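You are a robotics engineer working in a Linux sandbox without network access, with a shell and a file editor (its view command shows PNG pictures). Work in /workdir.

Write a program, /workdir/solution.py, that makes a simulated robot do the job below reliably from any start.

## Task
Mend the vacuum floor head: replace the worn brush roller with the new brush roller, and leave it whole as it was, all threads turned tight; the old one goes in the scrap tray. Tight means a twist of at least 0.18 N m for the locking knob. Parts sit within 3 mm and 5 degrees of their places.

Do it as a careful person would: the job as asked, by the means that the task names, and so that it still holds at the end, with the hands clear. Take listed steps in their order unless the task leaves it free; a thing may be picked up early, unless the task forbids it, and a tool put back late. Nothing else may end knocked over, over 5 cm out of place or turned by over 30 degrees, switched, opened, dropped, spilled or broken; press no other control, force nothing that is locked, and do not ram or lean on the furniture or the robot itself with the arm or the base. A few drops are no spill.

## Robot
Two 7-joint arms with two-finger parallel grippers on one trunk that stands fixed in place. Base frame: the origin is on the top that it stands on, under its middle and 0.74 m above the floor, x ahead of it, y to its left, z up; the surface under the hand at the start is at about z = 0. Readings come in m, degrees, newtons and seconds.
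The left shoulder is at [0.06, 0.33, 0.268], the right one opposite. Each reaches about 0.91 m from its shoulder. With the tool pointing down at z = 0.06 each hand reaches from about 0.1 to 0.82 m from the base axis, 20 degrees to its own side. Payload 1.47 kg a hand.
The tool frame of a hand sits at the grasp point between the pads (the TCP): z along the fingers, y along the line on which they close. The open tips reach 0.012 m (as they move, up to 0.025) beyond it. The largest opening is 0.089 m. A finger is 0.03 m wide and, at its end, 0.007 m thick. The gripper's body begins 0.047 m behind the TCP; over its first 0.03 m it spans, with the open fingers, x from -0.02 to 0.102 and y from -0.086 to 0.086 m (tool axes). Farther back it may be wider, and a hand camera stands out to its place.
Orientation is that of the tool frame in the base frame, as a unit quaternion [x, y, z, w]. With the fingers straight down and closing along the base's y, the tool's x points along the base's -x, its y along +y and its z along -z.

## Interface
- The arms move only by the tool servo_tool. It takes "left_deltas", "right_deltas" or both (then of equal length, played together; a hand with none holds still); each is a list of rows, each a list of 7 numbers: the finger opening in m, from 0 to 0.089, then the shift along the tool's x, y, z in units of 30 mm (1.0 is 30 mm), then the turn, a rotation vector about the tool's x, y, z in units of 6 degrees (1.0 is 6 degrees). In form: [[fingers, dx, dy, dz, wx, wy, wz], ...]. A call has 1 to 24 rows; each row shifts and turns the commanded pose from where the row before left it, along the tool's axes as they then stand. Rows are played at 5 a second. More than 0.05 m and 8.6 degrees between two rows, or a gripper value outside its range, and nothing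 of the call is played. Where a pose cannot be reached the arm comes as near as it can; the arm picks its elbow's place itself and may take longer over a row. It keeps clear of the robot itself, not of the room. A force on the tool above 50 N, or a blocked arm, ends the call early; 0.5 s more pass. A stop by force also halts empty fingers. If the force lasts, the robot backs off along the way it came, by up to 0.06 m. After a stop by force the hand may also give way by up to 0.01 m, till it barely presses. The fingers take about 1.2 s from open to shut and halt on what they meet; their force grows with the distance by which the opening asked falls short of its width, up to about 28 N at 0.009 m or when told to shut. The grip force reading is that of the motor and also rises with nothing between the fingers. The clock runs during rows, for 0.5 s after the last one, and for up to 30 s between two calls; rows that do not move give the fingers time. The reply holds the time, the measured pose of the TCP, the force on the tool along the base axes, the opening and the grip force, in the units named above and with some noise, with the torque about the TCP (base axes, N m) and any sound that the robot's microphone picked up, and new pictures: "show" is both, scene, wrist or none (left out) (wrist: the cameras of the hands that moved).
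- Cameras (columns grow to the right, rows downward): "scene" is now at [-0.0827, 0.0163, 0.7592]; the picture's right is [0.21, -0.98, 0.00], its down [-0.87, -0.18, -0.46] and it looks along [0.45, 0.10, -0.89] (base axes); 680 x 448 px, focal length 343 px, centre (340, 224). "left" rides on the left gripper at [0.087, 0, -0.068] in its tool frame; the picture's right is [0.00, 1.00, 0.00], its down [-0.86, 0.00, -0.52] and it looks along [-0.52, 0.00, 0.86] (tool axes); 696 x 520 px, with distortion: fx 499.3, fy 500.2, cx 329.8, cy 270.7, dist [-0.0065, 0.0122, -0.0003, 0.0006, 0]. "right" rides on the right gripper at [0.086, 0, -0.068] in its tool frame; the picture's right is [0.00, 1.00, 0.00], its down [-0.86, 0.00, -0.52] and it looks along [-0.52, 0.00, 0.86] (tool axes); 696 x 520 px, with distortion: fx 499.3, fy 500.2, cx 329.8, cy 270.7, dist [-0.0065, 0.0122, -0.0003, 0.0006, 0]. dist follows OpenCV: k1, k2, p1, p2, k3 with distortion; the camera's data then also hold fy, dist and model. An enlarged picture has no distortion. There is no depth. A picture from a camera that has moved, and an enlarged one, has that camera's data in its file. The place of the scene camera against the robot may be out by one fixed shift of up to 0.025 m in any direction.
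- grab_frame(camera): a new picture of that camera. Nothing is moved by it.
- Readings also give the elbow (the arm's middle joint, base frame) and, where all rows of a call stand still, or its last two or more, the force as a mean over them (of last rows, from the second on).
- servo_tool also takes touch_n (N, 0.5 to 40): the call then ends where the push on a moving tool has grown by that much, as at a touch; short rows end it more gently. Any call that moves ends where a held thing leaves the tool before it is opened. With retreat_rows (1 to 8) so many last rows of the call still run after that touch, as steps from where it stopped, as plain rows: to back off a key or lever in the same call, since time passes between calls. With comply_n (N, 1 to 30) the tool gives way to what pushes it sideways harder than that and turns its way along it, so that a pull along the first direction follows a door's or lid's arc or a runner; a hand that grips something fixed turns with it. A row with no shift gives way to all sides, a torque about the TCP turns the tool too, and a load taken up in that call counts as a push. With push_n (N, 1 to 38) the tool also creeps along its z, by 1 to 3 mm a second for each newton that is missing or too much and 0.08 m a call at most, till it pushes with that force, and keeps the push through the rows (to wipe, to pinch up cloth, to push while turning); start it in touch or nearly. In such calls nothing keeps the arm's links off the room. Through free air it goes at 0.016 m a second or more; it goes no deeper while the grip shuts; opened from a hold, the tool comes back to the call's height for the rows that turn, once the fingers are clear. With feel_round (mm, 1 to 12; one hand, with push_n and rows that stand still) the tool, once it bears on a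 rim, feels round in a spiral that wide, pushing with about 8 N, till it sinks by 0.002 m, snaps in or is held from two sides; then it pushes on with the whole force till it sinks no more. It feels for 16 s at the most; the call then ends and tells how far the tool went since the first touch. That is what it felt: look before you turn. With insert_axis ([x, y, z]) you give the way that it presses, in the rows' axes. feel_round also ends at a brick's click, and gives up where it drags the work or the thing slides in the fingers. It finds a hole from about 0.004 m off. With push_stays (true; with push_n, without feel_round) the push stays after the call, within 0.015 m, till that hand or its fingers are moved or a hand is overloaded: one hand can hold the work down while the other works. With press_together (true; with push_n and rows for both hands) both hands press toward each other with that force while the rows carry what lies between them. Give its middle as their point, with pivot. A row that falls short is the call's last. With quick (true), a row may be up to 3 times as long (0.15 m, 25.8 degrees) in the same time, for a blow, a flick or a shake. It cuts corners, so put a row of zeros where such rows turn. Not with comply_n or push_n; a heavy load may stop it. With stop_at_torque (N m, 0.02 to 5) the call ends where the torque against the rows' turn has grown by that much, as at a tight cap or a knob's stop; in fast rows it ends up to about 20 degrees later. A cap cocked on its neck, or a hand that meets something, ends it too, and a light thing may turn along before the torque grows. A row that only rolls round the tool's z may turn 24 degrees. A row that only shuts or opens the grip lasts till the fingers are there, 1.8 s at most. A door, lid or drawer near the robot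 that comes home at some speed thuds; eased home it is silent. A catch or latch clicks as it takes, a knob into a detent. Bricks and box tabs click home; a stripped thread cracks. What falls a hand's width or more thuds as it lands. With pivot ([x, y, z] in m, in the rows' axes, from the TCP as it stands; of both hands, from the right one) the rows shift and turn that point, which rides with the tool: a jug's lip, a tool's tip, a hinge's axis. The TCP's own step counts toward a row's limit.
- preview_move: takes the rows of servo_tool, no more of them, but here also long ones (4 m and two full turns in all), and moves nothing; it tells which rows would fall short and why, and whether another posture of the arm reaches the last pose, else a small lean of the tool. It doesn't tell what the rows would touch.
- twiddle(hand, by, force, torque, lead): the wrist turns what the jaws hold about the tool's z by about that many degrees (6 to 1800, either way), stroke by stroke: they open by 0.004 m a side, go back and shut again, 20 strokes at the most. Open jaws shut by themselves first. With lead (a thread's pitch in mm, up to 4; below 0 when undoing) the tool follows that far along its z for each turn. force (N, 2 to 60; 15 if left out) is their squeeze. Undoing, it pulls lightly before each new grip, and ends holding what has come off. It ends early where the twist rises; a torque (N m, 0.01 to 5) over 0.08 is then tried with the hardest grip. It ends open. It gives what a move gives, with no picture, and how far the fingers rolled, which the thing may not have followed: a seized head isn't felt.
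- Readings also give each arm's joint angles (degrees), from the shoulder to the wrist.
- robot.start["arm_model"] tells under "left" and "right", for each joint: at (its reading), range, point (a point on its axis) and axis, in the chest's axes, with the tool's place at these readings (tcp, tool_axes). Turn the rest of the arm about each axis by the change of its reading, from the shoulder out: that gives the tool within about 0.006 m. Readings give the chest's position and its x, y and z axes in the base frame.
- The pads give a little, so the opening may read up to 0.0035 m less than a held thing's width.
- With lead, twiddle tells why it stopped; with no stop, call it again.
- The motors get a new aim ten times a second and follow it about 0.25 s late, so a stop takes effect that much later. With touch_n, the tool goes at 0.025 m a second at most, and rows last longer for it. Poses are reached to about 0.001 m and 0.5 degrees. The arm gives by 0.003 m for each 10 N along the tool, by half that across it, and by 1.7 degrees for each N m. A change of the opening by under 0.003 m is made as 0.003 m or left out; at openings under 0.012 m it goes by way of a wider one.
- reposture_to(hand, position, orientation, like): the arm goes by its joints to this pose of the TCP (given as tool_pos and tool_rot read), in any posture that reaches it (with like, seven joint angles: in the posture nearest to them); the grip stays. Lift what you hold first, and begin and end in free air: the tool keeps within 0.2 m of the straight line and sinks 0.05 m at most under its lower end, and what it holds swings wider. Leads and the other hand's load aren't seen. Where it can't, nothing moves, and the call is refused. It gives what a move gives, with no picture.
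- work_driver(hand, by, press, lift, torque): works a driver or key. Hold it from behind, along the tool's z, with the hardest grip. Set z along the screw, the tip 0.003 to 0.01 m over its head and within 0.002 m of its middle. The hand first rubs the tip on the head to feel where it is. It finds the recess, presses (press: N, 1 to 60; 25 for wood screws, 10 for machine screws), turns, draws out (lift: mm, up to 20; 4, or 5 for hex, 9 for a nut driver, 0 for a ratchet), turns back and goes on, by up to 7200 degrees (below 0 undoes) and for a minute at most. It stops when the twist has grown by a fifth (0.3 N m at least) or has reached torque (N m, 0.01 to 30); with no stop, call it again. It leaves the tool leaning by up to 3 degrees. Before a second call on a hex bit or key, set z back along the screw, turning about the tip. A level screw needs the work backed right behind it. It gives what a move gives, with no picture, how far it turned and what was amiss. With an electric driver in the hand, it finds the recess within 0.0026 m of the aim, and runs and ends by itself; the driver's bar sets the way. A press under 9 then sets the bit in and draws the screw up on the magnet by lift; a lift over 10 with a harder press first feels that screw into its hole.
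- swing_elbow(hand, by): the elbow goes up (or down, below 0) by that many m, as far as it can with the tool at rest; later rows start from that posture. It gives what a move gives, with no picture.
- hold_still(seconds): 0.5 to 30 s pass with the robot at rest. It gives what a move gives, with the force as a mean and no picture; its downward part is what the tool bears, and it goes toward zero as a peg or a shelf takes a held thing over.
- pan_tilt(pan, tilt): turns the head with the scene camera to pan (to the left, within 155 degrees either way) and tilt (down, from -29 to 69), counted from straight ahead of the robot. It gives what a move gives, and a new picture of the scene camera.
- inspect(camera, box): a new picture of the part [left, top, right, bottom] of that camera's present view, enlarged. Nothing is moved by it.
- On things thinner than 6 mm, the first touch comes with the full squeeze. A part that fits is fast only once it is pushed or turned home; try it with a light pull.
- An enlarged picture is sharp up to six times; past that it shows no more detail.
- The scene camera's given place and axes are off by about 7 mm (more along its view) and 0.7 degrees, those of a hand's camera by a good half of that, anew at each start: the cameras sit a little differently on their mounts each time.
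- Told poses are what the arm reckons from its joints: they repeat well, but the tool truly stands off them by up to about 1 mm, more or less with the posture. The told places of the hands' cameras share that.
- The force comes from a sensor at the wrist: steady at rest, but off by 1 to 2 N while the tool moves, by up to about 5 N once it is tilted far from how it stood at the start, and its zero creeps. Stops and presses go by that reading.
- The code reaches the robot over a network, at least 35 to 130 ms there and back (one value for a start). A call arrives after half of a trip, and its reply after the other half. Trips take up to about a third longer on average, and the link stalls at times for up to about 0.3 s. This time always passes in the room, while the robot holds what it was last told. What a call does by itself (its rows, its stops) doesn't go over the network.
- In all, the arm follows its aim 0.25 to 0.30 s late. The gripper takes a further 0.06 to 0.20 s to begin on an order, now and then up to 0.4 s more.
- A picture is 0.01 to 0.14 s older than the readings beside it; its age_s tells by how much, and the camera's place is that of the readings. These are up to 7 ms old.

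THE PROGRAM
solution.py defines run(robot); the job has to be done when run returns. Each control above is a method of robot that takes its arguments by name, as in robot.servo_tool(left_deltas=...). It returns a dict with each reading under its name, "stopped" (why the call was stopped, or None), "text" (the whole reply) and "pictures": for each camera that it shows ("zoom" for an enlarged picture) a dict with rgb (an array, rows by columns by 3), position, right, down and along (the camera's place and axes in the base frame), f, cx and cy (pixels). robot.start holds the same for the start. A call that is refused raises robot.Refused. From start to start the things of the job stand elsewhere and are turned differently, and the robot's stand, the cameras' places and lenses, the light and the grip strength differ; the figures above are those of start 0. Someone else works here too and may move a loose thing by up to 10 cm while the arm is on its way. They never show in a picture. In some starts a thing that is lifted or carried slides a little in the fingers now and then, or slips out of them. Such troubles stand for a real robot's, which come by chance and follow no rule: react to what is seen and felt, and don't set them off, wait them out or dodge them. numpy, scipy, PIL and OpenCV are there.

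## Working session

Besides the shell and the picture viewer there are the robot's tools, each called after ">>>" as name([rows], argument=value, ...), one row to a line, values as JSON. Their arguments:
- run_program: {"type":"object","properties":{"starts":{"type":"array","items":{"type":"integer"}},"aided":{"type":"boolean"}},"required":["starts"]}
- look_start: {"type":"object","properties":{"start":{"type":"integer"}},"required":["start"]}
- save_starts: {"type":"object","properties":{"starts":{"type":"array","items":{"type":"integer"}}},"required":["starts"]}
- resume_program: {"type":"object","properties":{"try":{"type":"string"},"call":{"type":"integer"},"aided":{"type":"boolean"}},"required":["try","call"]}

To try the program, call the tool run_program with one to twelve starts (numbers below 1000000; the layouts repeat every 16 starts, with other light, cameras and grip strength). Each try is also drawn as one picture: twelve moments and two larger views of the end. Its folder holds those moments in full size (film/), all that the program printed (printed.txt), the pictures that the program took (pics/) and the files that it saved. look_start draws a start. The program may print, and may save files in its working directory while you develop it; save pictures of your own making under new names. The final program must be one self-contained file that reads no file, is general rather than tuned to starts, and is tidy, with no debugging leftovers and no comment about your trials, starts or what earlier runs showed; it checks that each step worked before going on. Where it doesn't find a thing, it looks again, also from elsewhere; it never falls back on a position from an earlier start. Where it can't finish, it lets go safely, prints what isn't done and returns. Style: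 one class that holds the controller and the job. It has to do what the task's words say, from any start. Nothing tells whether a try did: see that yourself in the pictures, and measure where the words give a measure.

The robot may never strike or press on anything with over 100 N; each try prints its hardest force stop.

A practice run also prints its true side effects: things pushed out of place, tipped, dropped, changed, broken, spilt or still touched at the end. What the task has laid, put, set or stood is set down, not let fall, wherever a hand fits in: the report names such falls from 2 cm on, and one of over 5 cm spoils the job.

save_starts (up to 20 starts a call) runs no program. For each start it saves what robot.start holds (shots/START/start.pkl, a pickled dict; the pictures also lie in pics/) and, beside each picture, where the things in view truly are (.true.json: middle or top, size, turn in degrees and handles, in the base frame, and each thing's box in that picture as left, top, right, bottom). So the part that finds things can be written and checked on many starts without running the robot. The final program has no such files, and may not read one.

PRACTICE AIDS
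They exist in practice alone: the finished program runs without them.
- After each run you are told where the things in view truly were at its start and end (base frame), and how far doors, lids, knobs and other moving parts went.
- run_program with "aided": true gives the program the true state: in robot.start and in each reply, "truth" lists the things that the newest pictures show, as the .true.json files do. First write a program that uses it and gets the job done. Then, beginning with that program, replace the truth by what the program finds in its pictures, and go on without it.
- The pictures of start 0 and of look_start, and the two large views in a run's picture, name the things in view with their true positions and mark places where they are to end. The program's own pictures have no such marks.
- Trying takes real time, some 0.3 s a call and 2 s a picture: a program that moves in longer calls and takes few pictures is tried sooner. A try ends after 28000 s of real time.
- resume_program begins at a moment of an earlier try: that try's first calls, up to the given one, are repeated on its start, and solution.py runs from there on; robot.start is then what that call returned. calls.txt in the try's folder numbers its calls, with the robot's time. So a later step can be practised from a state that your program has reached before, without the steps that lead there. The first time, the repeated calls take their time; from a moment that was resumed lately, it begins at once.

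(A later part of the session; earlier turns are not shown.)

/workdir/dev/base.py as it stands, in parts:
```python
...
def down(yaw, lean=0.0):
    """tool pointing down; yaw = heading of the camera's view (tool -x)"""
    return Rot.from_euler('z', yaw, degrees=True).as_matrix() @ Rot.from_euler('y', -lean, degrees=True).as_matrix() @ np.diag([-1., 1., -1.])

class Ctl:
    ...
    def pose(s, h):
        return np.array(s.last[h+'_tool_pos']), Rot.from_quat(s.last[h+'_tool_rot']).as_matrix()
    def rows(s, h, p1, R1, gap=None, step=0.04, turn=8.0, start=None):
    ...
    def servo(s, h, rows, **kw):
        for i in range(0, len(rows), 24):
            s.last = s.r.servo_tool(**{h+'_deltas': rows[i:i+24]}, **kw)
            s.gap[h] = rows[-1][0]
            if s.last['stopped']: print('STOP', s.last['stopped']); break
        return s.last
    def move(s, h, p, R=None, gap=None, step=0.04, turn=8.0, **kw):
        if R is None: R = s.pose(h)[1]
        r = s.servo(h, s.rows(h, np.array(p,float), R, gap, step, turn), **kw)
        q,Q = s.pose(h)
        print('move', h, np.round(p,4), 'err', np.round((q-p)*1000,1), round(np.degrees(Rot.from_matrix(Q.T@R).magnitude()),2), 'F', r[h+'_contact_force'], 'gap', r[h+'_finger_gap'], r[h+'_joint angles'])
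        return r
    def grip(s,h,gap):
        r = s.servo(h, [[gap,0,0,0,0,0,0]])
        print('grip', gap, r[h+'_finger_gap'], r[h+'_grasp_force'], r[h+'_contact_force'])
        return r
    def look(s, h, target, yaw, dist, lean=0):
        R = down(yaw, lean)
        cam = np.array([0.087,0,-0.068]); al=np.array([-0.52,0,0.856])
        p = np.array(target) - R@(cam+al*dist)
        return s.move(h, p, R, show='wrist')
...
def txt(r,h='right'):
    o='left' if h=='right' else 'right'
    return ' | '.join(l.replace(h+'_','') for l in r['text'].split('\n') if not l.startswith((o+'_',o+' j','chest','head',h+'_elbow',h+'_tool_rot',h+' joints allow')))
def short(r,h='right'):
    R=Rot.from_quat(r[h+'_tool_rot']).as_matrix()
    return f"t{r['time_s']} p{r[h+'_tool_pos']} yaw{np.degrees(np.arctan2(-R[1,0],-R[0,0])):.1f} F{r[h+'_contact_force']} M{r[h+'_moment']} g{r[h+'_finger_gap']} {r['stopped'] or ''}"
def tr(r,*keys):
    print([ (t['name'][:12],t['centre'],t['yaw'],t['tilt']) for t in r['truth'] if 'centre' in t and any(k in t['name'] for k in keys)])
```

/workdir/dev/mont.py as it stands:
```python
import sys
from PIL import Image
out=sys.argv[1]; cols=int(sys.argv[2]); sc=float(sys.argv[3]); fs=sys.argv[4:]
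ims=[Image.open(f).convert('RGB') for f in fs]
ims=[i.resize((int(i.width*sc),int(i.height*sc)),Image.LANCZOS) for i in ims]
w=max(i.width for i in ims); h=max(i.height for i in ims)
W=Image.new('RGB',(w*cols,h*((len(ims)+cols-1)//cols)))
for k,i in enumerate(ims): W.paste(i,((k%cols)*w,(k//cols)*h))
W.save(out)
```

```bash
cd /workdir; ls runs; cut -c1-430 runs/006*/printed.txt | grep -v '^grip\|^move' | head -8; ls runs/006*/pics; tail -5 runs/006*/calls.txt
```

```text
002_start1
003_start0
004_start0
005_start0
006_start0
[('locking knob', [0.351, 0.084, 0.039], -137.0, 0), ('locking knob', [0.278, 0.016, 0.064], 10.0, 0)]
STOP stopped in row 14 (right hand): the force on the tool changed by as much as was asked; the commanded pose now lies on the row's line, as far along as the tool got
t149.4 p[0.2784, -0.1133, 0.027] yaw-0.3 F[-0.3, -0.2, 1.0] M[0.0, -0.02, -0.01] g0.0255 stopped in row 14 (right hand): the force on the tool changed by as much as was asked; the commanded pose now lies on the row's line, as far along as the tool got
[('locking knob', [0.351, 0.084, 0.039], -137.0, 0), ('locking knob', [0.278, -0.113, 0.007], 10.0, 0)]
t160.5 p[0.352, 0.0847, 0.0603] yaw-100.2 F[-2.7, -3.3, 13.8] M[-0.11, 0.03, 0.04] g0.0248 
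t161.4 p[0.3523, 0.0852, 0.0602] yaw-97.9 F[-3.7, -4.2, 16.0] M[-0.09, 0.02, -0.29] g0.0248 
t162.3 p[0.3523, 0.0852, 0.0601] yaw-94.6 F[-1.7, -2.2, 13.9] M[0.02, 0.04, -0.31] g0.0248 
t163.2 p[0.3523, 0.0851, 0.06] yaw-91.6 F[-2.3, -2.1, 15.0] M[-0.14, 0.12, -0.22] g0.0248 
114_right.json
114_right.png
117_right.json
117_right.png
118_right.json
118_right.png
122_right.json
122_right.png
140_right.json
140_right.png
107 166.6 s servo_tool
108 233.5 s twiddle
109 296.6 s twiddle
110 355.6 s twiddle
111 355.8 s grab_frame
```

```bash
cd /workdir; cat > dev/e5.py <<'EOF'
def run(robot):
    c=Ctl(robot); c.gap['right']=0.0
    h='right'
    K=np.array([0.351,0.079,0])
    r=c.move(h,K+[0,0,0.09],step=0.005)
    r=c.move(h,K+[0,0,0.09],down(0))
    c.move(h,[0.36,-0.12,0.09],down(0))
    r=c.move(h,[0.36,-0.12,0.02],down(0),step=0.005,touch_n=2);print(short(r))
    c.grip(h,0.04)
    r=c.move(h,[0.36,-0.12,0.12],down(0),gap=0.088)
    O=np.array([0.3145,0.046,0]); a=np.radians(132); V=np.array([np.cos(a),np.sin(a),0])
    r=c.look(h,O+V*0.03+[0,0,0.03],42,0.25,lean=-25); tr(r,'plate','head','knob')
    r=c.look(h,O+[0,0,0.03],0,0.2,lean=10)
    G=O+V*0.018
    c.move(h,G+[0,0,0.11],down(-48),gap=0.04,show='wrist')
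    c.move(h,G+[0,0,0.060],down(-48),touch_n=4,show='wrist')
    c.grip(h,0.0)
    r=c.move(h,G+[0,0,0.07],down(-48),step=0.002); print(short(r))
    r=c.move(h,G+[0,0,0.10],down(-48),step=0.005,show='both'); print(short(r)); tr(r,'plate','head')
    r=robot.hold_still(seconds=1); print(txt(r))
    c.move(h,[0.13,-0.1,0.10],down(-48))
    r=c.move(h,[0.13,-0.1,0.10],down(-48),show='both'); tr(r,'plate','head')
    r=c.move(h,[0.13,-0.1,0.02],down(-48),step=0.005,touch_n=2,show='both');print(short(r)); tr(r,'plate','head')
EOF
cat dev/base.py dev/e5.py | sed 's/\[0.13,-0.1,/[0.24,-0.15,/g' > /dev/null
python3 - <<'EOF'
s=open('/workdir/dev/e5.py').read()
s=s[:s.index("    c.move(h,[0.13,-0.1,0.10],down(-48))")]
s+='''    c.move(h,G+[0,0,0.14],down(-48))
    c.move(h,[0.34,-0.03,0.14],down(-10))
    h='left'
    r=c.look(h,O+V*0.05+[0,0,0.03],-48,0.33,lean=0); tr(r,'plate','head')
'''
open('/workdir/dev/e5.py','w').write(s[:s.index("    c.move(h,G+[0,0,0.14]")])
EOF
cat dev/base.py dev/e5.py > solution.py
```

```text
(no output)
```

>>> resume_program(try="runs/006_start0", call=111, aided=true)

```text
start 0: the program ran to its end; ended at 384 s after 14 calls; force stops 0; side effects: wj sole is still touched; picture: runs/007_start0/film.png
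truly, at the start (base frame, m): vacuum floor head middle [0.306, 0.059, 0.024], turned -137.0 degrees; new brush roller middle [0.344, 0.428, 0.018], turned -146.0 degrees; sole plate middle [0.284, 0.083, 0.037], turned -137.0 degrees; locking knob middle [0.352, 0.084, 0.039], turned -137.0 degrees; locking knob middle [0.278, 0.016, 0.039], turned -137.0 degrees; worn brush roller middle [0.264, 0.105, 0.026], turned -137.0 degrees; scrap tray top [0.4, -0.26, 0.004], turned -90.0 degrees; brush rest middle [0.412, 0.333, 0.013], turned -84.0 degrees; scrap tray middle [0.4, -0.26, 0.015], turned -90.0 degrees; motor filters box middle [0.43, 0.64, 0.07], turned -78.0 degrees; leaflet middle [0.655, 0.117, 0.133], turned -90.0 degrees; wheel wax tin lid middle [0.41, -0.42, 0.027], turned -90.0 degrees; wheel wax tin middle [0.41, -0.42, 0.013], turned -90.0 degrees
truly, at the end (base frame, m): vacuum floor head middle [0.306, 0.055, 0.024], turned -138.0 degrees; new brush roller middle [0.344, 0.428, 0.018], turned -146.0 degrees; sole plate middle [0.284, 0.079, 0.077], turned -138.0 degrees; locking knob middle [0.359, -0.119, 0.007], turned -36.0 degrees; locking knob middle [0.278, -0.113, 0.007], turned 10.0 degrees; worn brush roller middle [0.264, 0.102, 0.026], turned -138.0 degrees; scrap tray top [0.4, -0.26, 0.004], turned -90.0 degrees; brush rest middle [0.412, 0.333, 0.013], turned -84.0 degrees; motor filters box middle [0.43, 0.64, 0.07], turned -78.0 degrees; scrap tray middle [0.4, -0.26, 0.015], turned -90.0 degrees; leaflet middle [0.655, 0.117, 0.133], turned -90.0 degrees
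.0248 [9.7, 24.4, 47.5, 118.9, -24.9, 47.0, -107.9]
move right [ 0.36 -0.12  0.09] err [-0.3  0.2 -1.2] 0.32 F [-0.5, -0.1, 0.3] gap 0.0248 [-14.9, -8.7, 50.8, 148.9, 11.6, 37.1, -153.5]
STOP stopped in row 14 (right hand): the force on the tool changed by as much as was asked; the commanded pose now lies on the row's line, as far along as the tool got
move right [ 0.36 -0.12  0.02] err [0.5 0.7 9.1] 0.43 F [-0.5, 0.2, 0.6] gap 0.0248 [-15.5, 7.9, 48.3, 150.2, -13.4, 25.2, -135.6]
t365.0 p[0.3605, -0.1193, 0.0291] yaw0.3 F[-0.5, 0.2, 0.6] M[-0.04, -0.06, -0.01] g0.0248 stopped in row 14 (right hand): the force on the tool changed by as much as was asked; the commanded pose now lies on the row's line, as far along as the tool got
grip 0.04 0.04 0.0 [0.0, 0.2, 0.1]
move right [ 0.36 -0.12  0.12] err [-0.1  0.5  0.9] 0.28 F [-0.2, 0.1, 0.1] gap 0.0885 [-13.3, -15.1, 48.8, 146.8, 16.1, 44.3, -157.0]
move right [0.3113 0.0835 0.1805] err [ 0.8 -0.4 -1.3] 0.25 F [-0.4, 0.5, -0.2] gap 0.0885 [15.1, 36.7, 54.2, 89.3, -17.9, 91.6, -149.6]
[('vacuum floor', [0.306, 0.055, 0.024], -138.0, 0), ('sole plate', [0.283, 0.08, 0.037], -138.0, 0), ('locking knob', [0.359, -0.119, 0.007], -36.0, 0), ('locking knob', [0.278, -0.113, 0.007], 10.0, 0)]
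move right [0.2798 0.046  0.1287] err [-0.6 -0.1  0. ] 0.35 F [-0.2, 0.5, 0.3] gap 0.0885 [3.9, -1.6, 59.0, 137.1, -11.7, 40.0, -108.2]
move right [0.3025 0.0594 0.11  ] err [-0.5 -0.3 -0.3] 0.16 F [-0.4, 0.0, 0.2] gap 0.0395 [6.9, 12.2, 52.0, 128.7, -13.5, 44.5, -64.0]
move right [0.3025 0.0594 0.06  ] err [0.3 0.4 0.1] 0.23 F [0.0, 0.4, -0.2] gap 0.0395 [11.9, 20.0, 46.1, 129.8, -23.1, 38.4, -57.4]
grip 0.0 0.012 28.3 [-0.3, 0.1, 0.5]
move right [0.3025 0.0594 0.07  ] err [-0.2 -0.2  0.3] 0.44 F [-0.1, 0.4, -0.3] gap 0.012 [11.3, 18.3, 47.2, 129.6, -21.5, 40.0, -57.9]
t380.1 p[0.3023, 0.0592, 0.0703] yaw-48.2 F[-0.1, 0.4, -0.3] M[-0.01, -0.02, 0.01] g0.012 
move right [0.3025 0.0594 0.1   ] err [-0.2  0.   0.4] 0.33 F [-0.1, -0.1, -0.5] gap 0.012 [8.0, 13.5, 50.9, 129.2, -15.4, 43.1, -62.8]
t382.0 p[0.3023, 0.0594, 0.1004] yaw-47.8 F[-0.1, -0.1, -0.5] M[0.01, -0.04, 0.0] g0.012 
[('vacuum floor', [0.306, 0.055, 0.024], -138.0, 0), ('sole plate', [0.284, 0.079, 0.077], -138.0, 0)]
time_s: 383.6 | tool_pos: [0.3022, 0.0594, 0.1001] | contact_force: [-0.3, -0.1, -0.7] | mean force: [-0.2, -0.02, -0.63] | moment: [0.02, -0.06, 0.0] | finger_gap: 0.012 | grasp_force: 27.9 | joint angles: [8.0, 13.5, 50.8, 129.2, -15.4, 43.1, -62.8]
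```

```bash
cd /workdir; ls runs/007*/pics; tail -2 runs/007*/calls.txt
```

```text
142_right.json
142_right.png
149_right.json
149_right.png
150_right.json
150_right.png
151_right.json
151_right.png
152_right.json
152_right.png
156_right.json
156_right.png
156_scene.json
156_scene.png
124 382.0 s servo_tool
125 383.6 s hold_still
```

```bash
cd /workdir/runs/007_start0/pics; python3 /workdir/dev/mont.py /workdir/pics/a.png 2 1 149_right.png 150_right.png 152_right.png 156_right.png
```

```text
(no output)
```

View /workdir/pics/a.png

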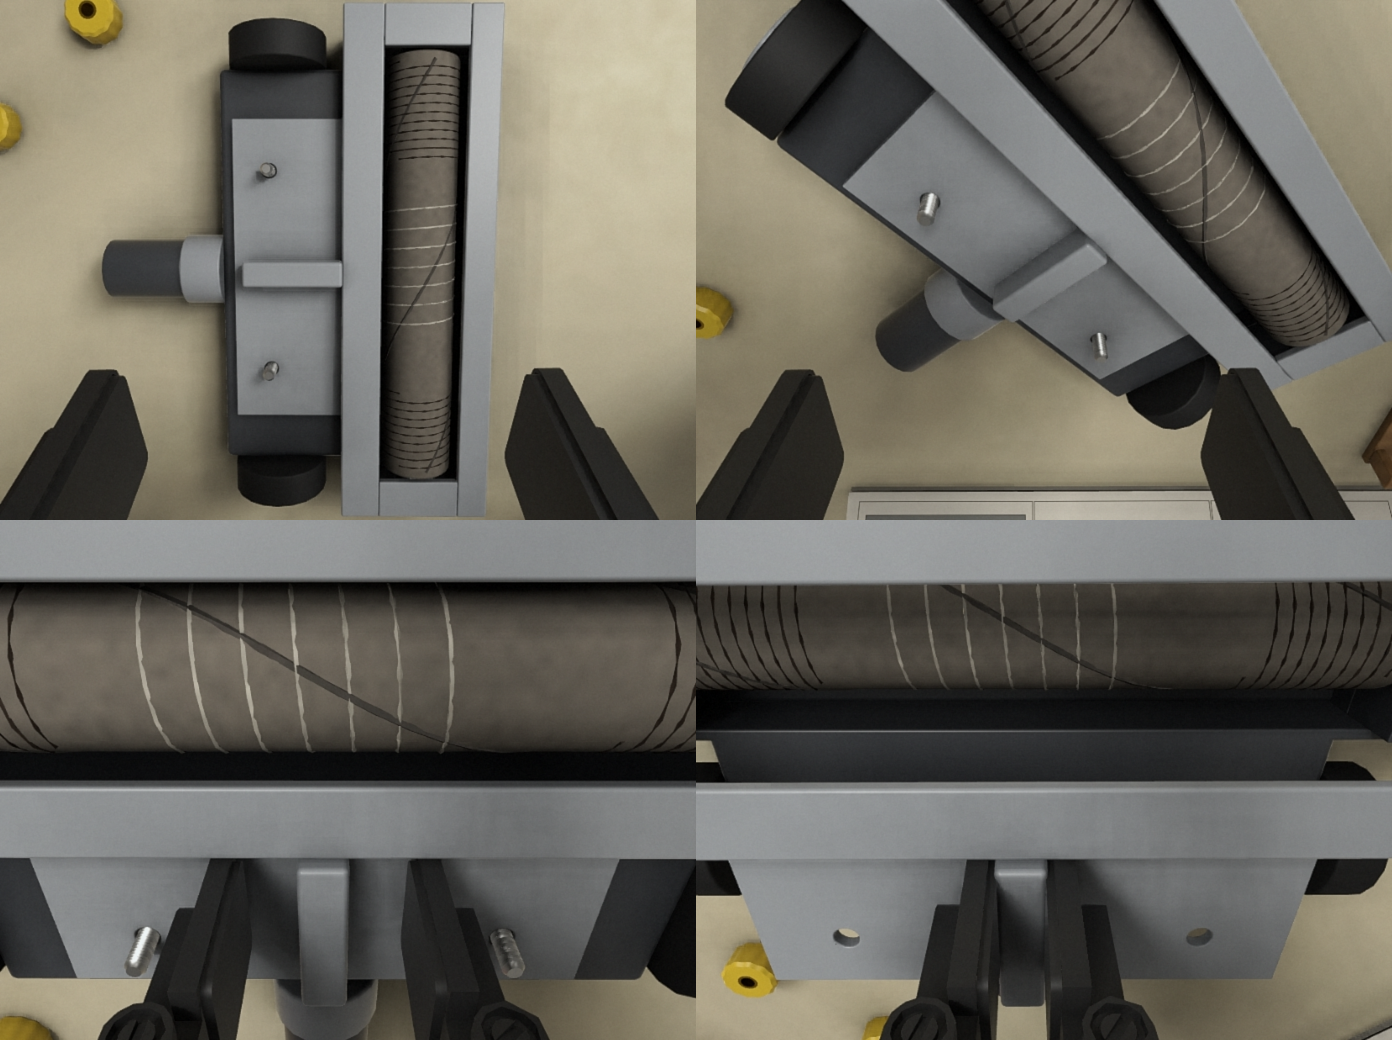

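```bash
cd /workdir; cat > dev/e6.py <<'EOF'
def run(robot):
    c=Ctl(robot); c.gap['right']=0.0
    h='right'
    c.move(h,[0.30,0.06,0.13],down(-48))
    c.move(h,[0.50,-0.07,0.13],down(0),step=0.03)
    r=c.move(h,[0.52,-0.085,0.06],down(0),show='both'); tr(r,'plate','knob')
    r=c.move(h,[0.52,-0.085,0.02],down(0),step=0.005,touch_n=2,show='wrist');print(short(r)); tr(r,'plate')
    c.grip(h,0.04)
    r=c.move(h,[0.50,-0.085,0.14],down(0),gap=0.04,show='both'); tr(r,'plate','knob')
    c.grip(h,0.088)
    O=np.array([0.3145,0.046,0]); a=np.radians(132); V=np.array([np.cos(a),np.sin(a),0])
    r=c.look(h,O+V*0.04+[0,0,0.03],42,0.27,lean=-25); tr(r,'head','worn')
    r=c.look(h,O+V*0.04+[0,0,0.03],-48,0.25,lean=-10)
    r=c.look(h,O+V*0.075+[0,0,0.03],42,0.22,lean=10)
    G=O+V*0.075
    c.move(h,G+[0,0,0.11],down(42),gap=0.046,show='wrist')
    r=c.move(h,G+[0,0,0.040],down(42),step=0.005,touch_n=4,show='wrist'); print(short(r))
    c.grip(h,0.0)
    r=c.move(h,G+[0,0,0.05],down(42),step=0.002); print(short(r))
    r=c.move(h,G+[0,0,0.11],down(42),step=0.005,show='both'); print(short(r)); tr(r,'worn','head')
    r=robot.hold_still(seconds=1); print(txt(r))
    c.move(h,[0.4,-0.26,0.11],down(0),step=0.03,show='wrist')
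    r=c.move(h,[0.4,-0.26,0.02],down(0),step=0.005,touch_n=2,show='wrist');print(short(r)); tr(r,'worn')
    c.grip(h,0.05)
    r=c.move(h,[0.4,-0.26,0.15],down(0),show='wrist'); tr(r,'worn')
    c.grip(h,0.088)
    r=c.look(h,O+V*0.04+[0,0,0.03],42,0.27,lean=-25); tr(r,'head','worn')
    r=c.look(h,O+V*0.04+[0,0,0.03],-48,0.25,lean=-10)
    r=c.look(h,O+V*0.075+[0,0,0.03],42,0.22,lean=10)
    r=c.look(h,O+V*0.06+[0,0,0.03],-10,0.25,lean=10)
    r=c.look(h,O+V*0.06+[0,0,0.03],-100,0.25,lean=0)
EOF
cat dev/base.py dev/e6.py > solution.py
```

```text
(no output)
```

>>> resume_program(try="runs/007_start0", call=125, aided=true)

```text
start 0: the program ran to its end; ended at 442 s after 26 calls; force stops 0; side effects: none; picture: runs/008_start0/film.png
truly, at the start (base frame, m): vacuum floor head middle [0.306, 0.059, 0.024], turned -137.0 degrees; new brush roller middle [0.344, 0.428, 0.018], turned -146.0 degrees; sole plate middle [0.284, 0.083, 0.037], turned -137.0 degrees; locking knob middle [0.352, 0.084, 0.039], turned -137.0 degrees; locking knob middle [0.278, 0.016, 0.039], turned -137.0 degrees; worn brush roller middle [0.264, 0.105, 0.026], turned -137.0 degrees; scrap tray top [0.4, -0.26, 0.004], turned -90.0 degrees; brush rest middle [0.412, 0.333, 0.013], turned -84.0 degrees; scrap tray middle [0.4, -0.26, 0.015], turned -90.0 degrees; motor filters box middle [0.43, 0.64, 0.07], turned -78.0 degrees; leaflet middle [0.655, 0.117, 0.133], turned -90.0 degrees; wheel wax tin lid middle [0.41, -0.42, 0.027], turned -90.0 degrees; wheel wax tin middle [0.41, -0.42, 0.013], turned -90.0 degrees
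truly, at the end (base frame, m): vacuum floor head middle [0.306, 0.055, 0.024], turned -138.0 degrees; new brush roller middle [0.344, 0.428, 0.018], turned -146.0 degrees; sole plate middle [0.492, -0.085, 0.009], turned -90.0 degrees; locking knob middle [0.359, -0.119, 0.007], turned -36.0 degrees; locking knob middle [0.278, -0.113, 0.007], turned 10.0 degrees; worn brush roller middle [0.4, -0.253, 0.022], turned 180.0 degrees; scrap tray top [0.4, -0.26, 0.004], turned -90.0 degrees; brush rest middle [0.412, 0.333, 0.013], turned -84.0 degrees; motor filters box middle [0.43, 0.64, 0.07], turned -78.0 degrees; leaflet middle [0.655, 0.117, 0.133], turned -90.0 degrees; scrap tray middle [0.4, -0.26, 0.015], turned -90.0 degrees
-0.1, -0.3, -1.1] gap 0.036 [17.5, 26.5, 47.7, 125.3, -30.8, 40.2, -135.6]
t411.6 p[0.2647, 0.1016, 0.0497] yaw42.1 F[-0.1, -0.3, -1.1] M[0.05, -0.04, 0.0] g0.036 
move right [0.2643 0.1017 0.11  ] err [-0.2  0.3  0. ] 0.52 F [0.0, 0.1, -0.8] gap 0.036 [11.4, 19.1, 55.5, 123.4, -21.1, 48.1, -142.2]
t414.9 p[0.2641, 0.102, 0.11] yaw42.1 F[0.0, 0.1, -0.8] M[-0.01, -0.02, 0.0] g0.036 
[('vacuum floor', [0.306, 0.055, 0.024], -138.0, 0), ('worn brush r', [0.264, 0.102, 0.091], -138.0, 9)]
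time_s: 416.5 | tool_pos: [0.2639, 0.1017, 0.1097] | contact_force: [0.0, 0.2, -1.2] | mean force: [-0.07, 0.14, -1.12] | moment: [-0.03, -0.01, 0.0] | finger_gap: 0.036 | grasp_force: 28.1 | joint angles: [11.4, 19.1, 55.5, 123.4, -21.1, 48.1, -142.2]
move right [ 0.4  -0.26  0.11] err [-0.2 -0.4 -1. ] 0.28 F [-0.1, 0.3, -1.0] gap 0.036 [-13.7, -13.6, 25.8, 151.6, 9.3, 40.9, -175.4]
STOP stopped in row 16 (right hand): the force on the tool changed by as much as was asked; the commanded pose now lies on the row's line, as far along as the tool got
move right [ 0.4  -0.26  0.02] err [ 0.   0.  21.4] 0.26 F [0.0, 0.1, -1.1] gap 0.036 [-15.1, -0.5, 26.8, 154.3, 0.9, 26.1, -169.0]
t423.6 p[0.4, -0.26, 0.0414] yaw-0.1 F[0.0, 0.1, -1.1] M[-0.01, -0.02, 0.0] g0.036 stopped in row 16 (right hand): the force on the tool changed by as much as was asked; the commanded pose now lies on the row's line, as far along as the tool got
[('worn brush r', [0.4, -0.26, 0.023], 180.0, 9)]
grip 0.05 0.05 0.1 [0.0, 0.1, 0.2]
move right [ 0.4  -0.26  0.15] err [0.  0.4 0.7] 0.16 F [-0.8, 0.1, 0.1] gap 0.05 [-11.7, -19.1, 23.3, 148.4, 9.6, 49.6, -175.9]
[('worn brush r', [0.4, -0.253, 0.022], 180.0, 30)]
grip 0.088 0.088 0.1 [-0.2, 0.0, 0.1]
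move right [0.303  0.0895 0.2004] err [-0.7  0.8 -0.6] 0.4 F [-0.1, 0.3, 0.6] gap 0.088 [23.2, 31.6, 44.5, 87.1, -11.3, 93.2, -152.7]
[('vacuum floor', [0.306, 0.055, 0.024], -138.0, 0), ('worn brush r', [0.4, -0.253, 0.022], 180.0, 30)]
move right [0.2764 0.0884 0.1812] err [-0.3 -0.7 -0.1] 0.31 F [-0.1, 0.0, -0.4] gap 0.088 [19.1, 1.7, 39.9, 124.6, 11.2, 51.9, -80.0]
move right [0.2287 0.0697 0.1437] err [-0.6  0.  -0.2] 0.21 F [-0.1, 0.3, 0.1] gap 0.088 [26.9, -7.2, 41.8, 140.7, 0.5, 35.9, -153.5]
move right [0.2077 0.1023 0.1663] err [ 0.4 -0.5  0.4] 0.4 F [-0.4, 0.0, 0.4] gap 0.088 [25.6, 1.6, 49.7, 126.9, -14.2, 51.9, -85.7]
move right [0.2818 0.1329 0.176 ] err [ 0.5  0.7 -0.6] 0.29 F [-0.1, 0.1, 0.3] gap 0.088 [29.1, 14.3, 37.9, 111.5, -10.3, 57.7, -8.4]
```

```bash
cd /workdir; ls runs/008*/pics | grep png | tr '\n' ' '; tail -2 runs/008*/calls.txt; cut -c1-230 runs/008*/printed.txt | head -22
```

```text
162_right.png 162_scene.png 163_right.png 165_right.png 165_scene.png 167_right.png 168_right.png 169_right.png 170_right.png 171_right.png 174_right.png 174_scene.png 176_right.png 177_right.png 179_right.png 181_right.png 182_right.png 183_right.png 184_right.png 186_right.png 150 438.7 s servo_tool
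151 441.8 s servo_tool
move right [0.3  0.06 0.13] err [ 0.1 -0.6  0. ] 0.28 F [-0.1, -0.1, -1.0] gap 0.012 [5.7, 8.7, 53.5, 127.9, -9.2, 47.3, -66.6]
move right [ 0.5  -0.07  0.13] err [0.2 0.6 0.6] 0.2 F [-0.4, 0.7, -0.3] gap 0.012 [-16.1, 21.6, 50.4, 115.2, -20.9, 52.4, -134.6]
move right [ 0.52  -0.085  0.06 ] err [-0.6  0.1 -1. ] 0.11 F [-0.2, -0.1, -0.9] gap 0.012 [-12.2, 31.1, 43.1, 115.0, -29.7, 45.3, -131.7]
[('sole plate', [0.492, -0.085, 0.036], -90.0, 0), ('locking knob', [0.359, -0.119, 0.007], -36.0, 0), ('locking knob', [0.278, -0.113, 0.007], 10.0, 0)]
STOP stopped in row 8 (right hand): the force on the tool changed by as much as was asked; the commanded pose now lies on the row's line, as far along as the tool got
move right [ 0.52  -0.085  0.02 ] err [ 0.6 -0.8 11.9] 0.11 F [-0.6, -0.3, 1.9] gap 0.012 [-10.4, 34.3, 40.4, 115.0, -32.7, 42.4, -129.9]
t390.3 p[0.5206, -0.0858, 0.0319] yaw-0.0 F[-0.6, -0.3, 1.9] M[-0.02, 0.11, 0.0] g0.012 stopped in row 8 (right hand): the force on the tool changed by as much as was asked; the commanded pose now lies on the row's line, as far al
[('sole plate', [0.493, -0.085, 0.009], -90.0, 0)]
grip 0.04 0.04 0.0 [-0.3, 0.0, 0.1]
move right [ 0.5   -0.085  0.14 ] err [-0.7  0.5 -0.5] 0.38 F [0.0, -0.4, -0.1] gap 0.04 [-18.7, 19.1, 51.5, 116.4, -19.1, 53.2, -136.9]
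[('sole plate', [0.492, -0.085, 0.009], -90.0, 0), ('locking knob', [0.359, -0.119, 0.007], -36.0, 0), ('locking knob', [0.278, -0.113, 0.007], 10.0, 0)]
grip 0.088 0.088 0.0 [-0.2, 0.1, 0.1]
move right [0.303  0.0895 0.2004] err [-0.7 -0.9  0.7] 0.46 F [-0.4, -0.3, 0.0] gap 0.088 [13.6, 38.0, 59.3, 87.0, -19.3, 95.2, -146.9]
[('vacuum floor', [0.306, 0.055, 0.024], -138.0, 0), ('worn brush r', [0.264, 0.102, 0.026], -138.0, 9)]
move right [0.2764 0.0884 0.1812] err [ 0.3 -0.4 -0. ] 0.54 F [-0.5, -0.5, 0.2] gap 0.088 [1.3, 1.8, 57.9, 125.0, 10.2, 51.0, -78.8]
move right [0.2287 0.0697 0.1437] err [0.4 0.5 0.4] 0.33 F [-0.1, 0.4, 0.7] gap 0.088 [13.1, -9.4, 55.6, 140.5, 5.0, 36.0, -157.0]
move right [0.2643 0.1017 0.11  ] err [ 0.2 -0.3 -0.6] 0.15 F [-0.3, 0.1, 0.1] gap 0.0455 [11.2, 18.5, 55.4, 124.1, -20.7, 47.0, -142.5]
STOP stopped in row 14 (right hand): the force on the tool changed by as much as was asked; the commanded pose now lies on the row's line, as far along as the tool got
move right [0.2643 0.1017 0.04  ] err [-0.3 -0.7  4.3] 0.15 F [0.4, -0.6, 0.0] gap 0.0455 [18.0, 27.2, 47.1, 125.4, -31.5, 39.6, -135.2]
t408.8 p[0.264, 0.101, 0.0443] yaw42.1 F[0.4, -0.6, 0.0] M[0.01, -0.05, -0.02] g0.0455 stopped in row 14 (right hand): the force on the tool changed by as much as was asked; the commanded pose now lies on the row's line, as far al
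grip 0.0 0.036 27.8 [0.4, 0.1, 2.1]
move right [0.2643 0.1017 0.05  ] err [ 0.4 -0.1 -0.3] 0.15 F [-0.1, -0.3, -1.1] gap 0.036 [17.5, 26.5, 47.7, 125.3, -30.8, 40.2, -135.6]
```

```bash
cd /workdir/runs/008_start0/pics; python3 /workdir/dev/mont.py /workdir/pics/a.png 2 1 167_right.png 171_right.png 181_right.png 182_right.png 183_right.png 184_right.png;  python3 /workdir/dev/mont.py /workdir/pics/b.png 2 0.8 174_right.png 179_right.png 165_right.png 165_scene.png
```

```text
(no output)
```

View /workdir/pics/a.png

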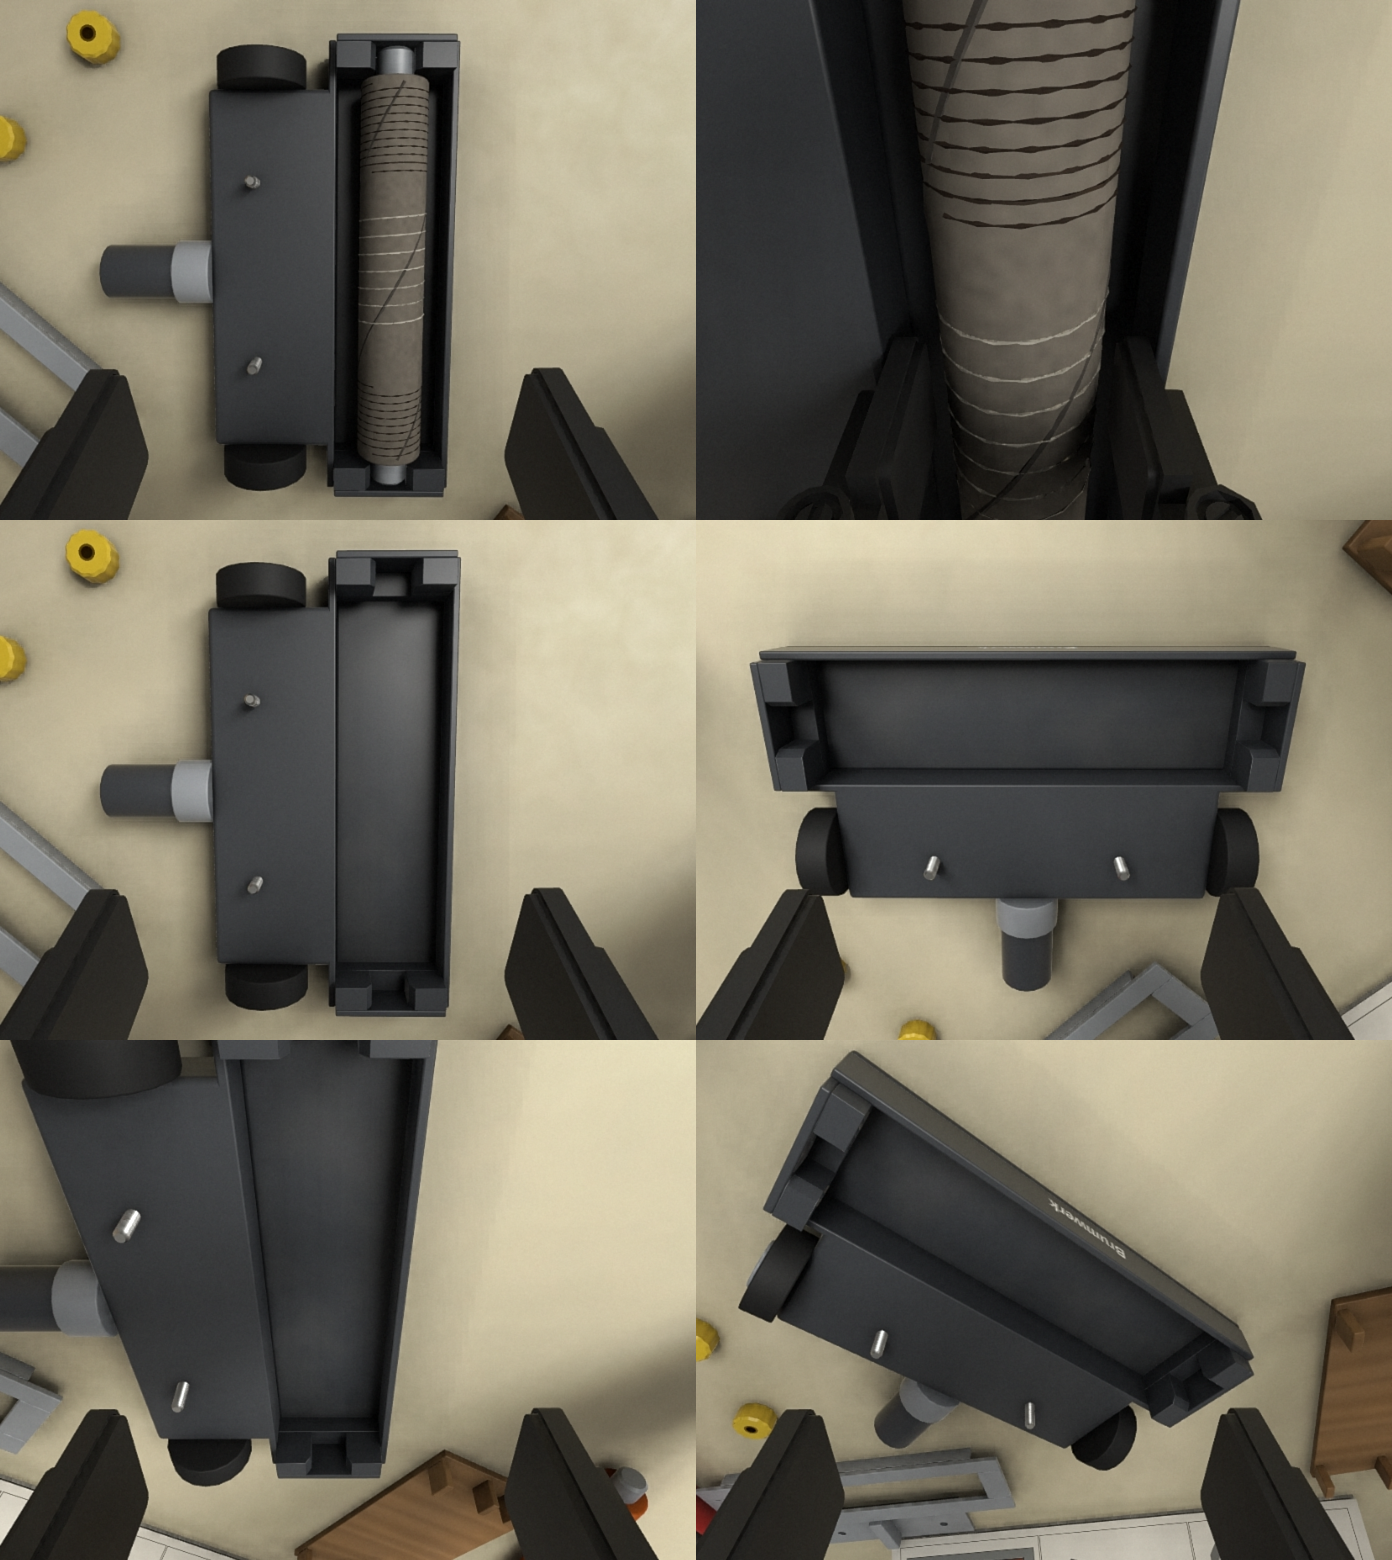

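View /workdir/pics/b.png

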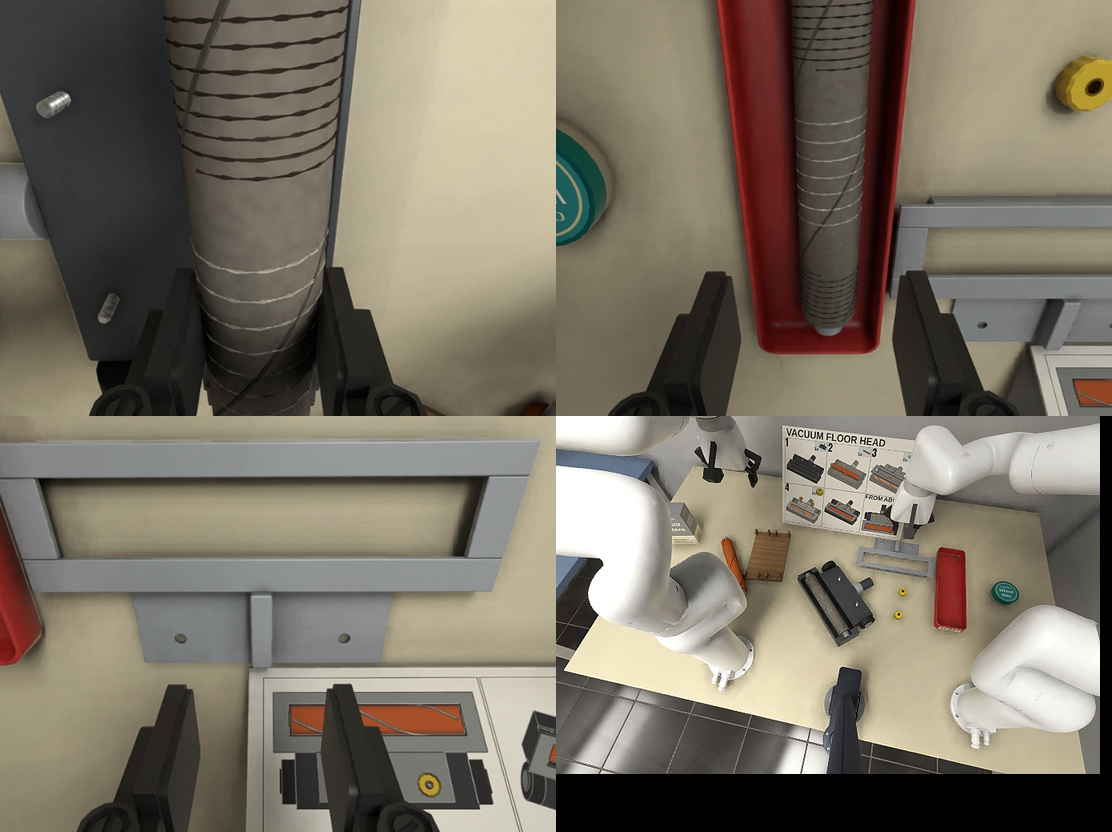

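```bash
cd /workdir
cat > dev/kin.py <<'EOF'
import numpy as np, pickle
from scipy.spatial.transform import Rotation as Rot
from scipy.optimize import least_squares
class Arm:
    def __init__(s,m,chest=np.array([0,0,0.268])):
        s.at=np.radians(m['at']); s.rng=np.radians(m['range']); s.pt=np.array(m['point'])+chest; s.ax=np.array(m['axis']); s.ax/=np.linalg.norm(s.ax,axis=1)[:,None]
        s.tcp=np.array(m['tcp'])+chest; s.R=np.array(m['tool_axes']).T
    def fk(s,q):
        R=np.eye(3); t=np.zeros(3); P=[]
        for i in range(7):
            P.append(R@s.pt[i]+t)
            r=Rot.from_rotvec(s.ax[i]*(q[i]-s.at[i])).as_matrix()
            t=t+R@(s.pt[i]-r@s.pt[i]); R=R@r
        return R@s.tcp+t, R@s.R, np.array(P)
    def ik(s,p,R,q0):
        def f(q):
            a,b,_=s.fk(q); return np.r_[(a-p)*10,Rot.from_matrix(b@R.T).as_rotvec()*3,(q-q0)*0.003]
        r=least_squares(f,np.clip(q0,s.rng[:,0]+.06,s.rng[:,1]-.06),bounds=(s.rng[:,0]+.05,s.rng[:,1]-.05))
        return r.x,np.linalg.norm(r.fun[:6])
if __name__=='__main__':
    import sys; sys.path.insert(0,'dev')
    from base import down
    d=pickle.load(open('shots/0/start.pkl','rb'))
    for h in ('right','left'):
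        A=Arm(d['arm_model'][h]); print(np.round(A.fk(np.zeros(7))[2],4), np.round(A.fk(np.zeros(7))[0],4), np.round(A.fk(np.zeros(7))[1],2))
    A=Arm(d['arm_model']['right'])
    for z in (0.04,0.12):
      for r in (0.10,0.137,0.16,0.18,0.2,0.25,0.3,0.6,0.7,0.72):
        out=[]
        for q0 in ([0,0,0,150,0,30,0],[0,30,0,150,170,-30,170],[60,30,-90,150,60,30,0]):
            q,e=A.ik(np.array([0.06+r,-0.33,z]),down(180),np.radians(q0)); out.append(f'{np.round(np.degrees(q)).astype(int)} {e:.2f}')
        print(z,r,*out)
EOF
python3 dev/kin.py
```

```text
[[ 0.06   -0.33    0.268 ]
 [ 0.06   -0.33    0.268 ]
 [ 0.06   -0.33    0.561 ]
 [ 0.1126 -0.33    0.561 ]
 [ 0.0351 -0.33    0.9035]
 [ 0.0351 -0.33    0.9035]
 [-0.0409 -0.33    1.0005]] [-0.041  -0.33    1.1503] [[-1. -0.  0.]
 [ 0. -1.  0.]
 [ 0.  0.  1.]]
[[ 0.06    0.33    0.268 ]
 [ 0.06    0.33    0.268 ]
 [ 0.06    0.33    0.561 ]
 [ 0.1125  0.33    0.5611]
 [ 0.0349  0.33    0.9036]
 [ 0.0349  0.33    0.9036]
 [-0.041   0.33    1.0007]] [-0.041   0.3299  1.1505] [[-1. -0.  0.]
 [ 0. -1. -0.]
 [ 0. -0.  1.]]
0.04 0.1 [ -52 -113   80  178   74  119  -53] 0.61 [  5 -20 -20 173 172 -25 172] 0.28 [ 128  115 -100  178   75  120  -53] 0.61
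0.04 0.137 [ -51 -113   85  178   82  116  -51] 0.35 [ 20 -13 -34 166 172 -24 172] 0.34 [129 115 -95 178  82 118 -51] 0.35
0.04 0.16 [ -51 -113   87  178   86  115  -50] 0.19 [-143   10  131  162  172  -24  172] 0.38 [129 115 -92 178  87 117 -50] 0.19
0.04 0.18 [ -51 -113   89  178   89  114  -49] 0.05 [-123    8  111  158  172  -25  172] 0.41 [129 114 -90 178  90 115 -49] 0.05
0.04 0.2 [-40 -50  63 178  62  51 -38] 0.00 [-98   8  87 154 172 -25 172] 0.44 [ 138   53 -114  178   65   54  -40] 0.00
0.04 0.25 [  0 -19   0 173   0  26   0] 0.00 [-56  12  47 144 172 -28 172] 0.49 [ 123   41 -107  168   61   45  -41] 0.00
0.04 0.3 [  0  -8   0 163   0  25   0] 0.00 [-38  18  31 133 172 -31 172] 0.54 [109  30 -99 160  53  38 -37] 0.00
0.04 0.6 [ 0 38  0 95  0 47  0] 0.00 [ -3  85  10  10 172 -82 172] 0.46 [ 42  55 -55  92  51  61 -29] 0.00
0.04 0.7 [ 0 61  0 55  0 64  0] 0.00 [ -4  80  11  19 172 -69 172] 1.06 [ 24  73 -57  52  56  76 -19] 0.00
0.04 0.72 [ 0 71  0 37  0 73  0] 0.00 [ -4  79  11  20 172 -67 172] 1.20 [ 15  80 -59  33  58  82 -13] 0.00
0.12 0.1 [ -51 -113   41  178   40  116  -51] 0.23 [  0 -38 -14 169 172 -49 172] 0.34 [ 127  115 -138  178   41  118  -52] 0.21
0.12 0.137 [ -53 -113   51  178   51  115  -52] 0.02 [  6 -29 -18 162 172 -45 172] 0.40 [ 126  115 -129  178   52  116  -53] 0.01
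0.12 0.16 [-40 -90  46 178  46  91 -39] 0.00 [ 11 -24 -23 158 172 -44 172] 0.44 [ 140   90 -134  178   46   91  -39] 0.00
0.12 0.18 [-20 -67  26 178  25  69 -19] 0.00 [ 17 -20 -27 155 172 -43 172] 0.47 [ 139   80 -134  176   46   83  -38] 0.00
0.12 0.2 [  0 -55   0 176   0  58   0] 0.00 [ 24 -16 -34 151 172 -42 172] 0.49 [ 136   73 -131  172   48   78  -38] 0.00
0.12 0.25 [  0 -37   0 168   0  49   0] 0.00 [ 60 -10 -67 141 172 -43 172] 0.55 [ 127   59 -124  164   49   69  -39] 0.00
0.12 0.3 [  0 -24   0 160   0  44   0] 0.00 [-67  11  62 130 172 -44 172] 0.58 [ 118   48 -117  156   48   62  -38] 0.00
0.12 0.6 [ 0 31  0 93  0 56  0] 0.00 [ -3  77  10  11 172 -88 172] 0.50 [ 44  49 -61  90  45  68 -26] 0.00
0.12 0.7 [ 0 56  0 49  0 74  0] 0.00 [ -4  73  11  19 172 -75 172] 1.12 [ 22  68 -60  46  54  85 -17] 0.00
0.12 0.72 [ 0 71  0 23  0 86  0] 0.02 [ -4  73  11  20 172 -73 172] 1.26 [ 1 71 -3 23  3 86 -1] 0.02
```

```bash
cd /workdir; cat > dev/e7.py <<'EOF'
BASE={'left':np.array([0.06,0.33]),'right':np.array([0.06,-0.33])}
SG={'left':-1,'right':1}
def wrap(a): return (a+180)%360-180
def heading(h,p,R):
    w=(np.array(p)-0.247*R[:,2])[:2]-BASE[h]; return np.degrees(np.arctan2(w[1],w[0]))
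def yawof(R): return np.degrees(np.arctan2(-R[0,1],R[1,1]))
def like(h,p,R):
    a=heading(h,p,R); return [SG[h]*a,0,0,120,0,60,SG[h]*wrap(a-yawof(R)-180)]
def rep(c,h,p,R):
    c.last=c.r.reposture_to(hand=h,position=list(map(float,p)),orientation=list(map(float,Rot.from_matrix(R).as_quat())),like=list(map(float,like(h,p,R))))
    print('rep',h,c.last['time_s'],np.round(c.pose(h)[0]-p,4),c.last[h+'_joint angles'],c.last['stopped'])
LOG=[]
def shot(c,h,tag):
    r=c.r.grab_frame(camera=h); c.last=r
    LOG.append(dict(tag=tag,hand=h,pic=r['pictures'][h],truth=r['truth'],pose=c.pose(h),gap=r[h+'_finger_gap']))
    return r
def run(robot):
    try: go(robot)
    finally: pickle.dump(LOG,open('log.pkl','wb'))
def go(robot):
    c=Ctl(robot)
    T={}
    for y in (0.5,0.17):
        for h,s in (('left',1),('right',-1)):
            rep(c,h,np.array([0.40,s*y,0.45]),down(180,-20))
        for h in ('left','right'):
            r=shot(c,h,'survey')
            for t in r['truth']:
                if 'centre' in t: T[t['name']]=t
    for h,s in (('left',1),('right',-1)):
        rep(c,h,np.array([0.40,s*0.5,0.45]),down(180,-20))
    P=np.array(T['sole plate']['centre']); ya=T['sole plate']['yaw']+90
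    h='left' if P[1]>-0.05 else 'right'
    for dy,lean,d in ((180,-25,0.3),(90,-10,0.24),(-90,-10,0.24),(0,0,0.24)):
        R=down(ya+dy,lean); p=P-R@(np.array([0.087,0,-0.068])+np.array([-0.52,0,0.856])*d)
        try: rep(c,h,p,R); r=shot(c,h,'head'); tr(r,'head')
        except robot.Refused as e: print('refused',e)
    if h=='right': rep(c,h,np.array([0.40,-0.5,0.45]),down(180,-20))
    h='left'
    t=T['new brush roller']; 
    for k in range(3):
        P=np.array(t['centre']); ya=t['yaw']
        if abs(wrap(ya-heading(h,P,down(0))))<90: ya+=180
        if np.linalg.norm(P[:2]-BASE[h])<0.19: print('near'); return
        rep(c,h,P+[0,0,0.22],down(ya)); r=shot(c,h,'roller'); tr(r,'new')
        t=[t for t in r['truth'] if t['name']=='new brush roller'][0]
        if np.linalg.norm(np.array(t['centre'])-P)>0.003: print('MOVED'); continue
        c.move(h,P+[0,0,0.06],down(ya),gap=0.06); r=shot(c,h,'roller'); tr(r,'new')
        t=[t for t in r['truth'] if t['name']=='new brush roller'][0]
        if np.linalg.norm(np.array(t['centre'])-P)>0.003: print('MOVED'); continue
        break
    c.move(h,P+[0,0,0.014],down(ya),touch_n=4); c.grip(h,0)
    for k,d in enumerate([[0,0,0.06],[0,0,0.09],[0.02,-0.1,0.09],[0.02,-0.2,0.09],[0.02,-0.1,0.09],[0,0,0.09],[0.02,-0.1,0.09],[0.02,-0.2,0.09],[0.02,-0.1,0.09],[0,0,0.09]]):
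        r=c.servo(h,c.rows(h,P+d,down(ya),step=0.02)); r=shot(c,h,'held')
        tt=[t for t in r['truth'] if t['name']=='new brush roller']
        p,R=c.pose(h)
        if tt: print('held',r['time_s'],np.round(R.T@(tt[0]['centre']-p)*1000),round(wrap(tt[0]['yaw']-yawof(R)),1),tt[0]['tilt'],r[h+'_finger_gap'],r['stopped'])
        if r[h+'_finger_gap']<0.02: print(txt(r,h)); break
    for k in range(5):
        r=c.move(h,P+[0,0,0.09],down(ya))
EOF
cat dev/base.py dev/e7.py > solution.py
```

```text
(no output)
```

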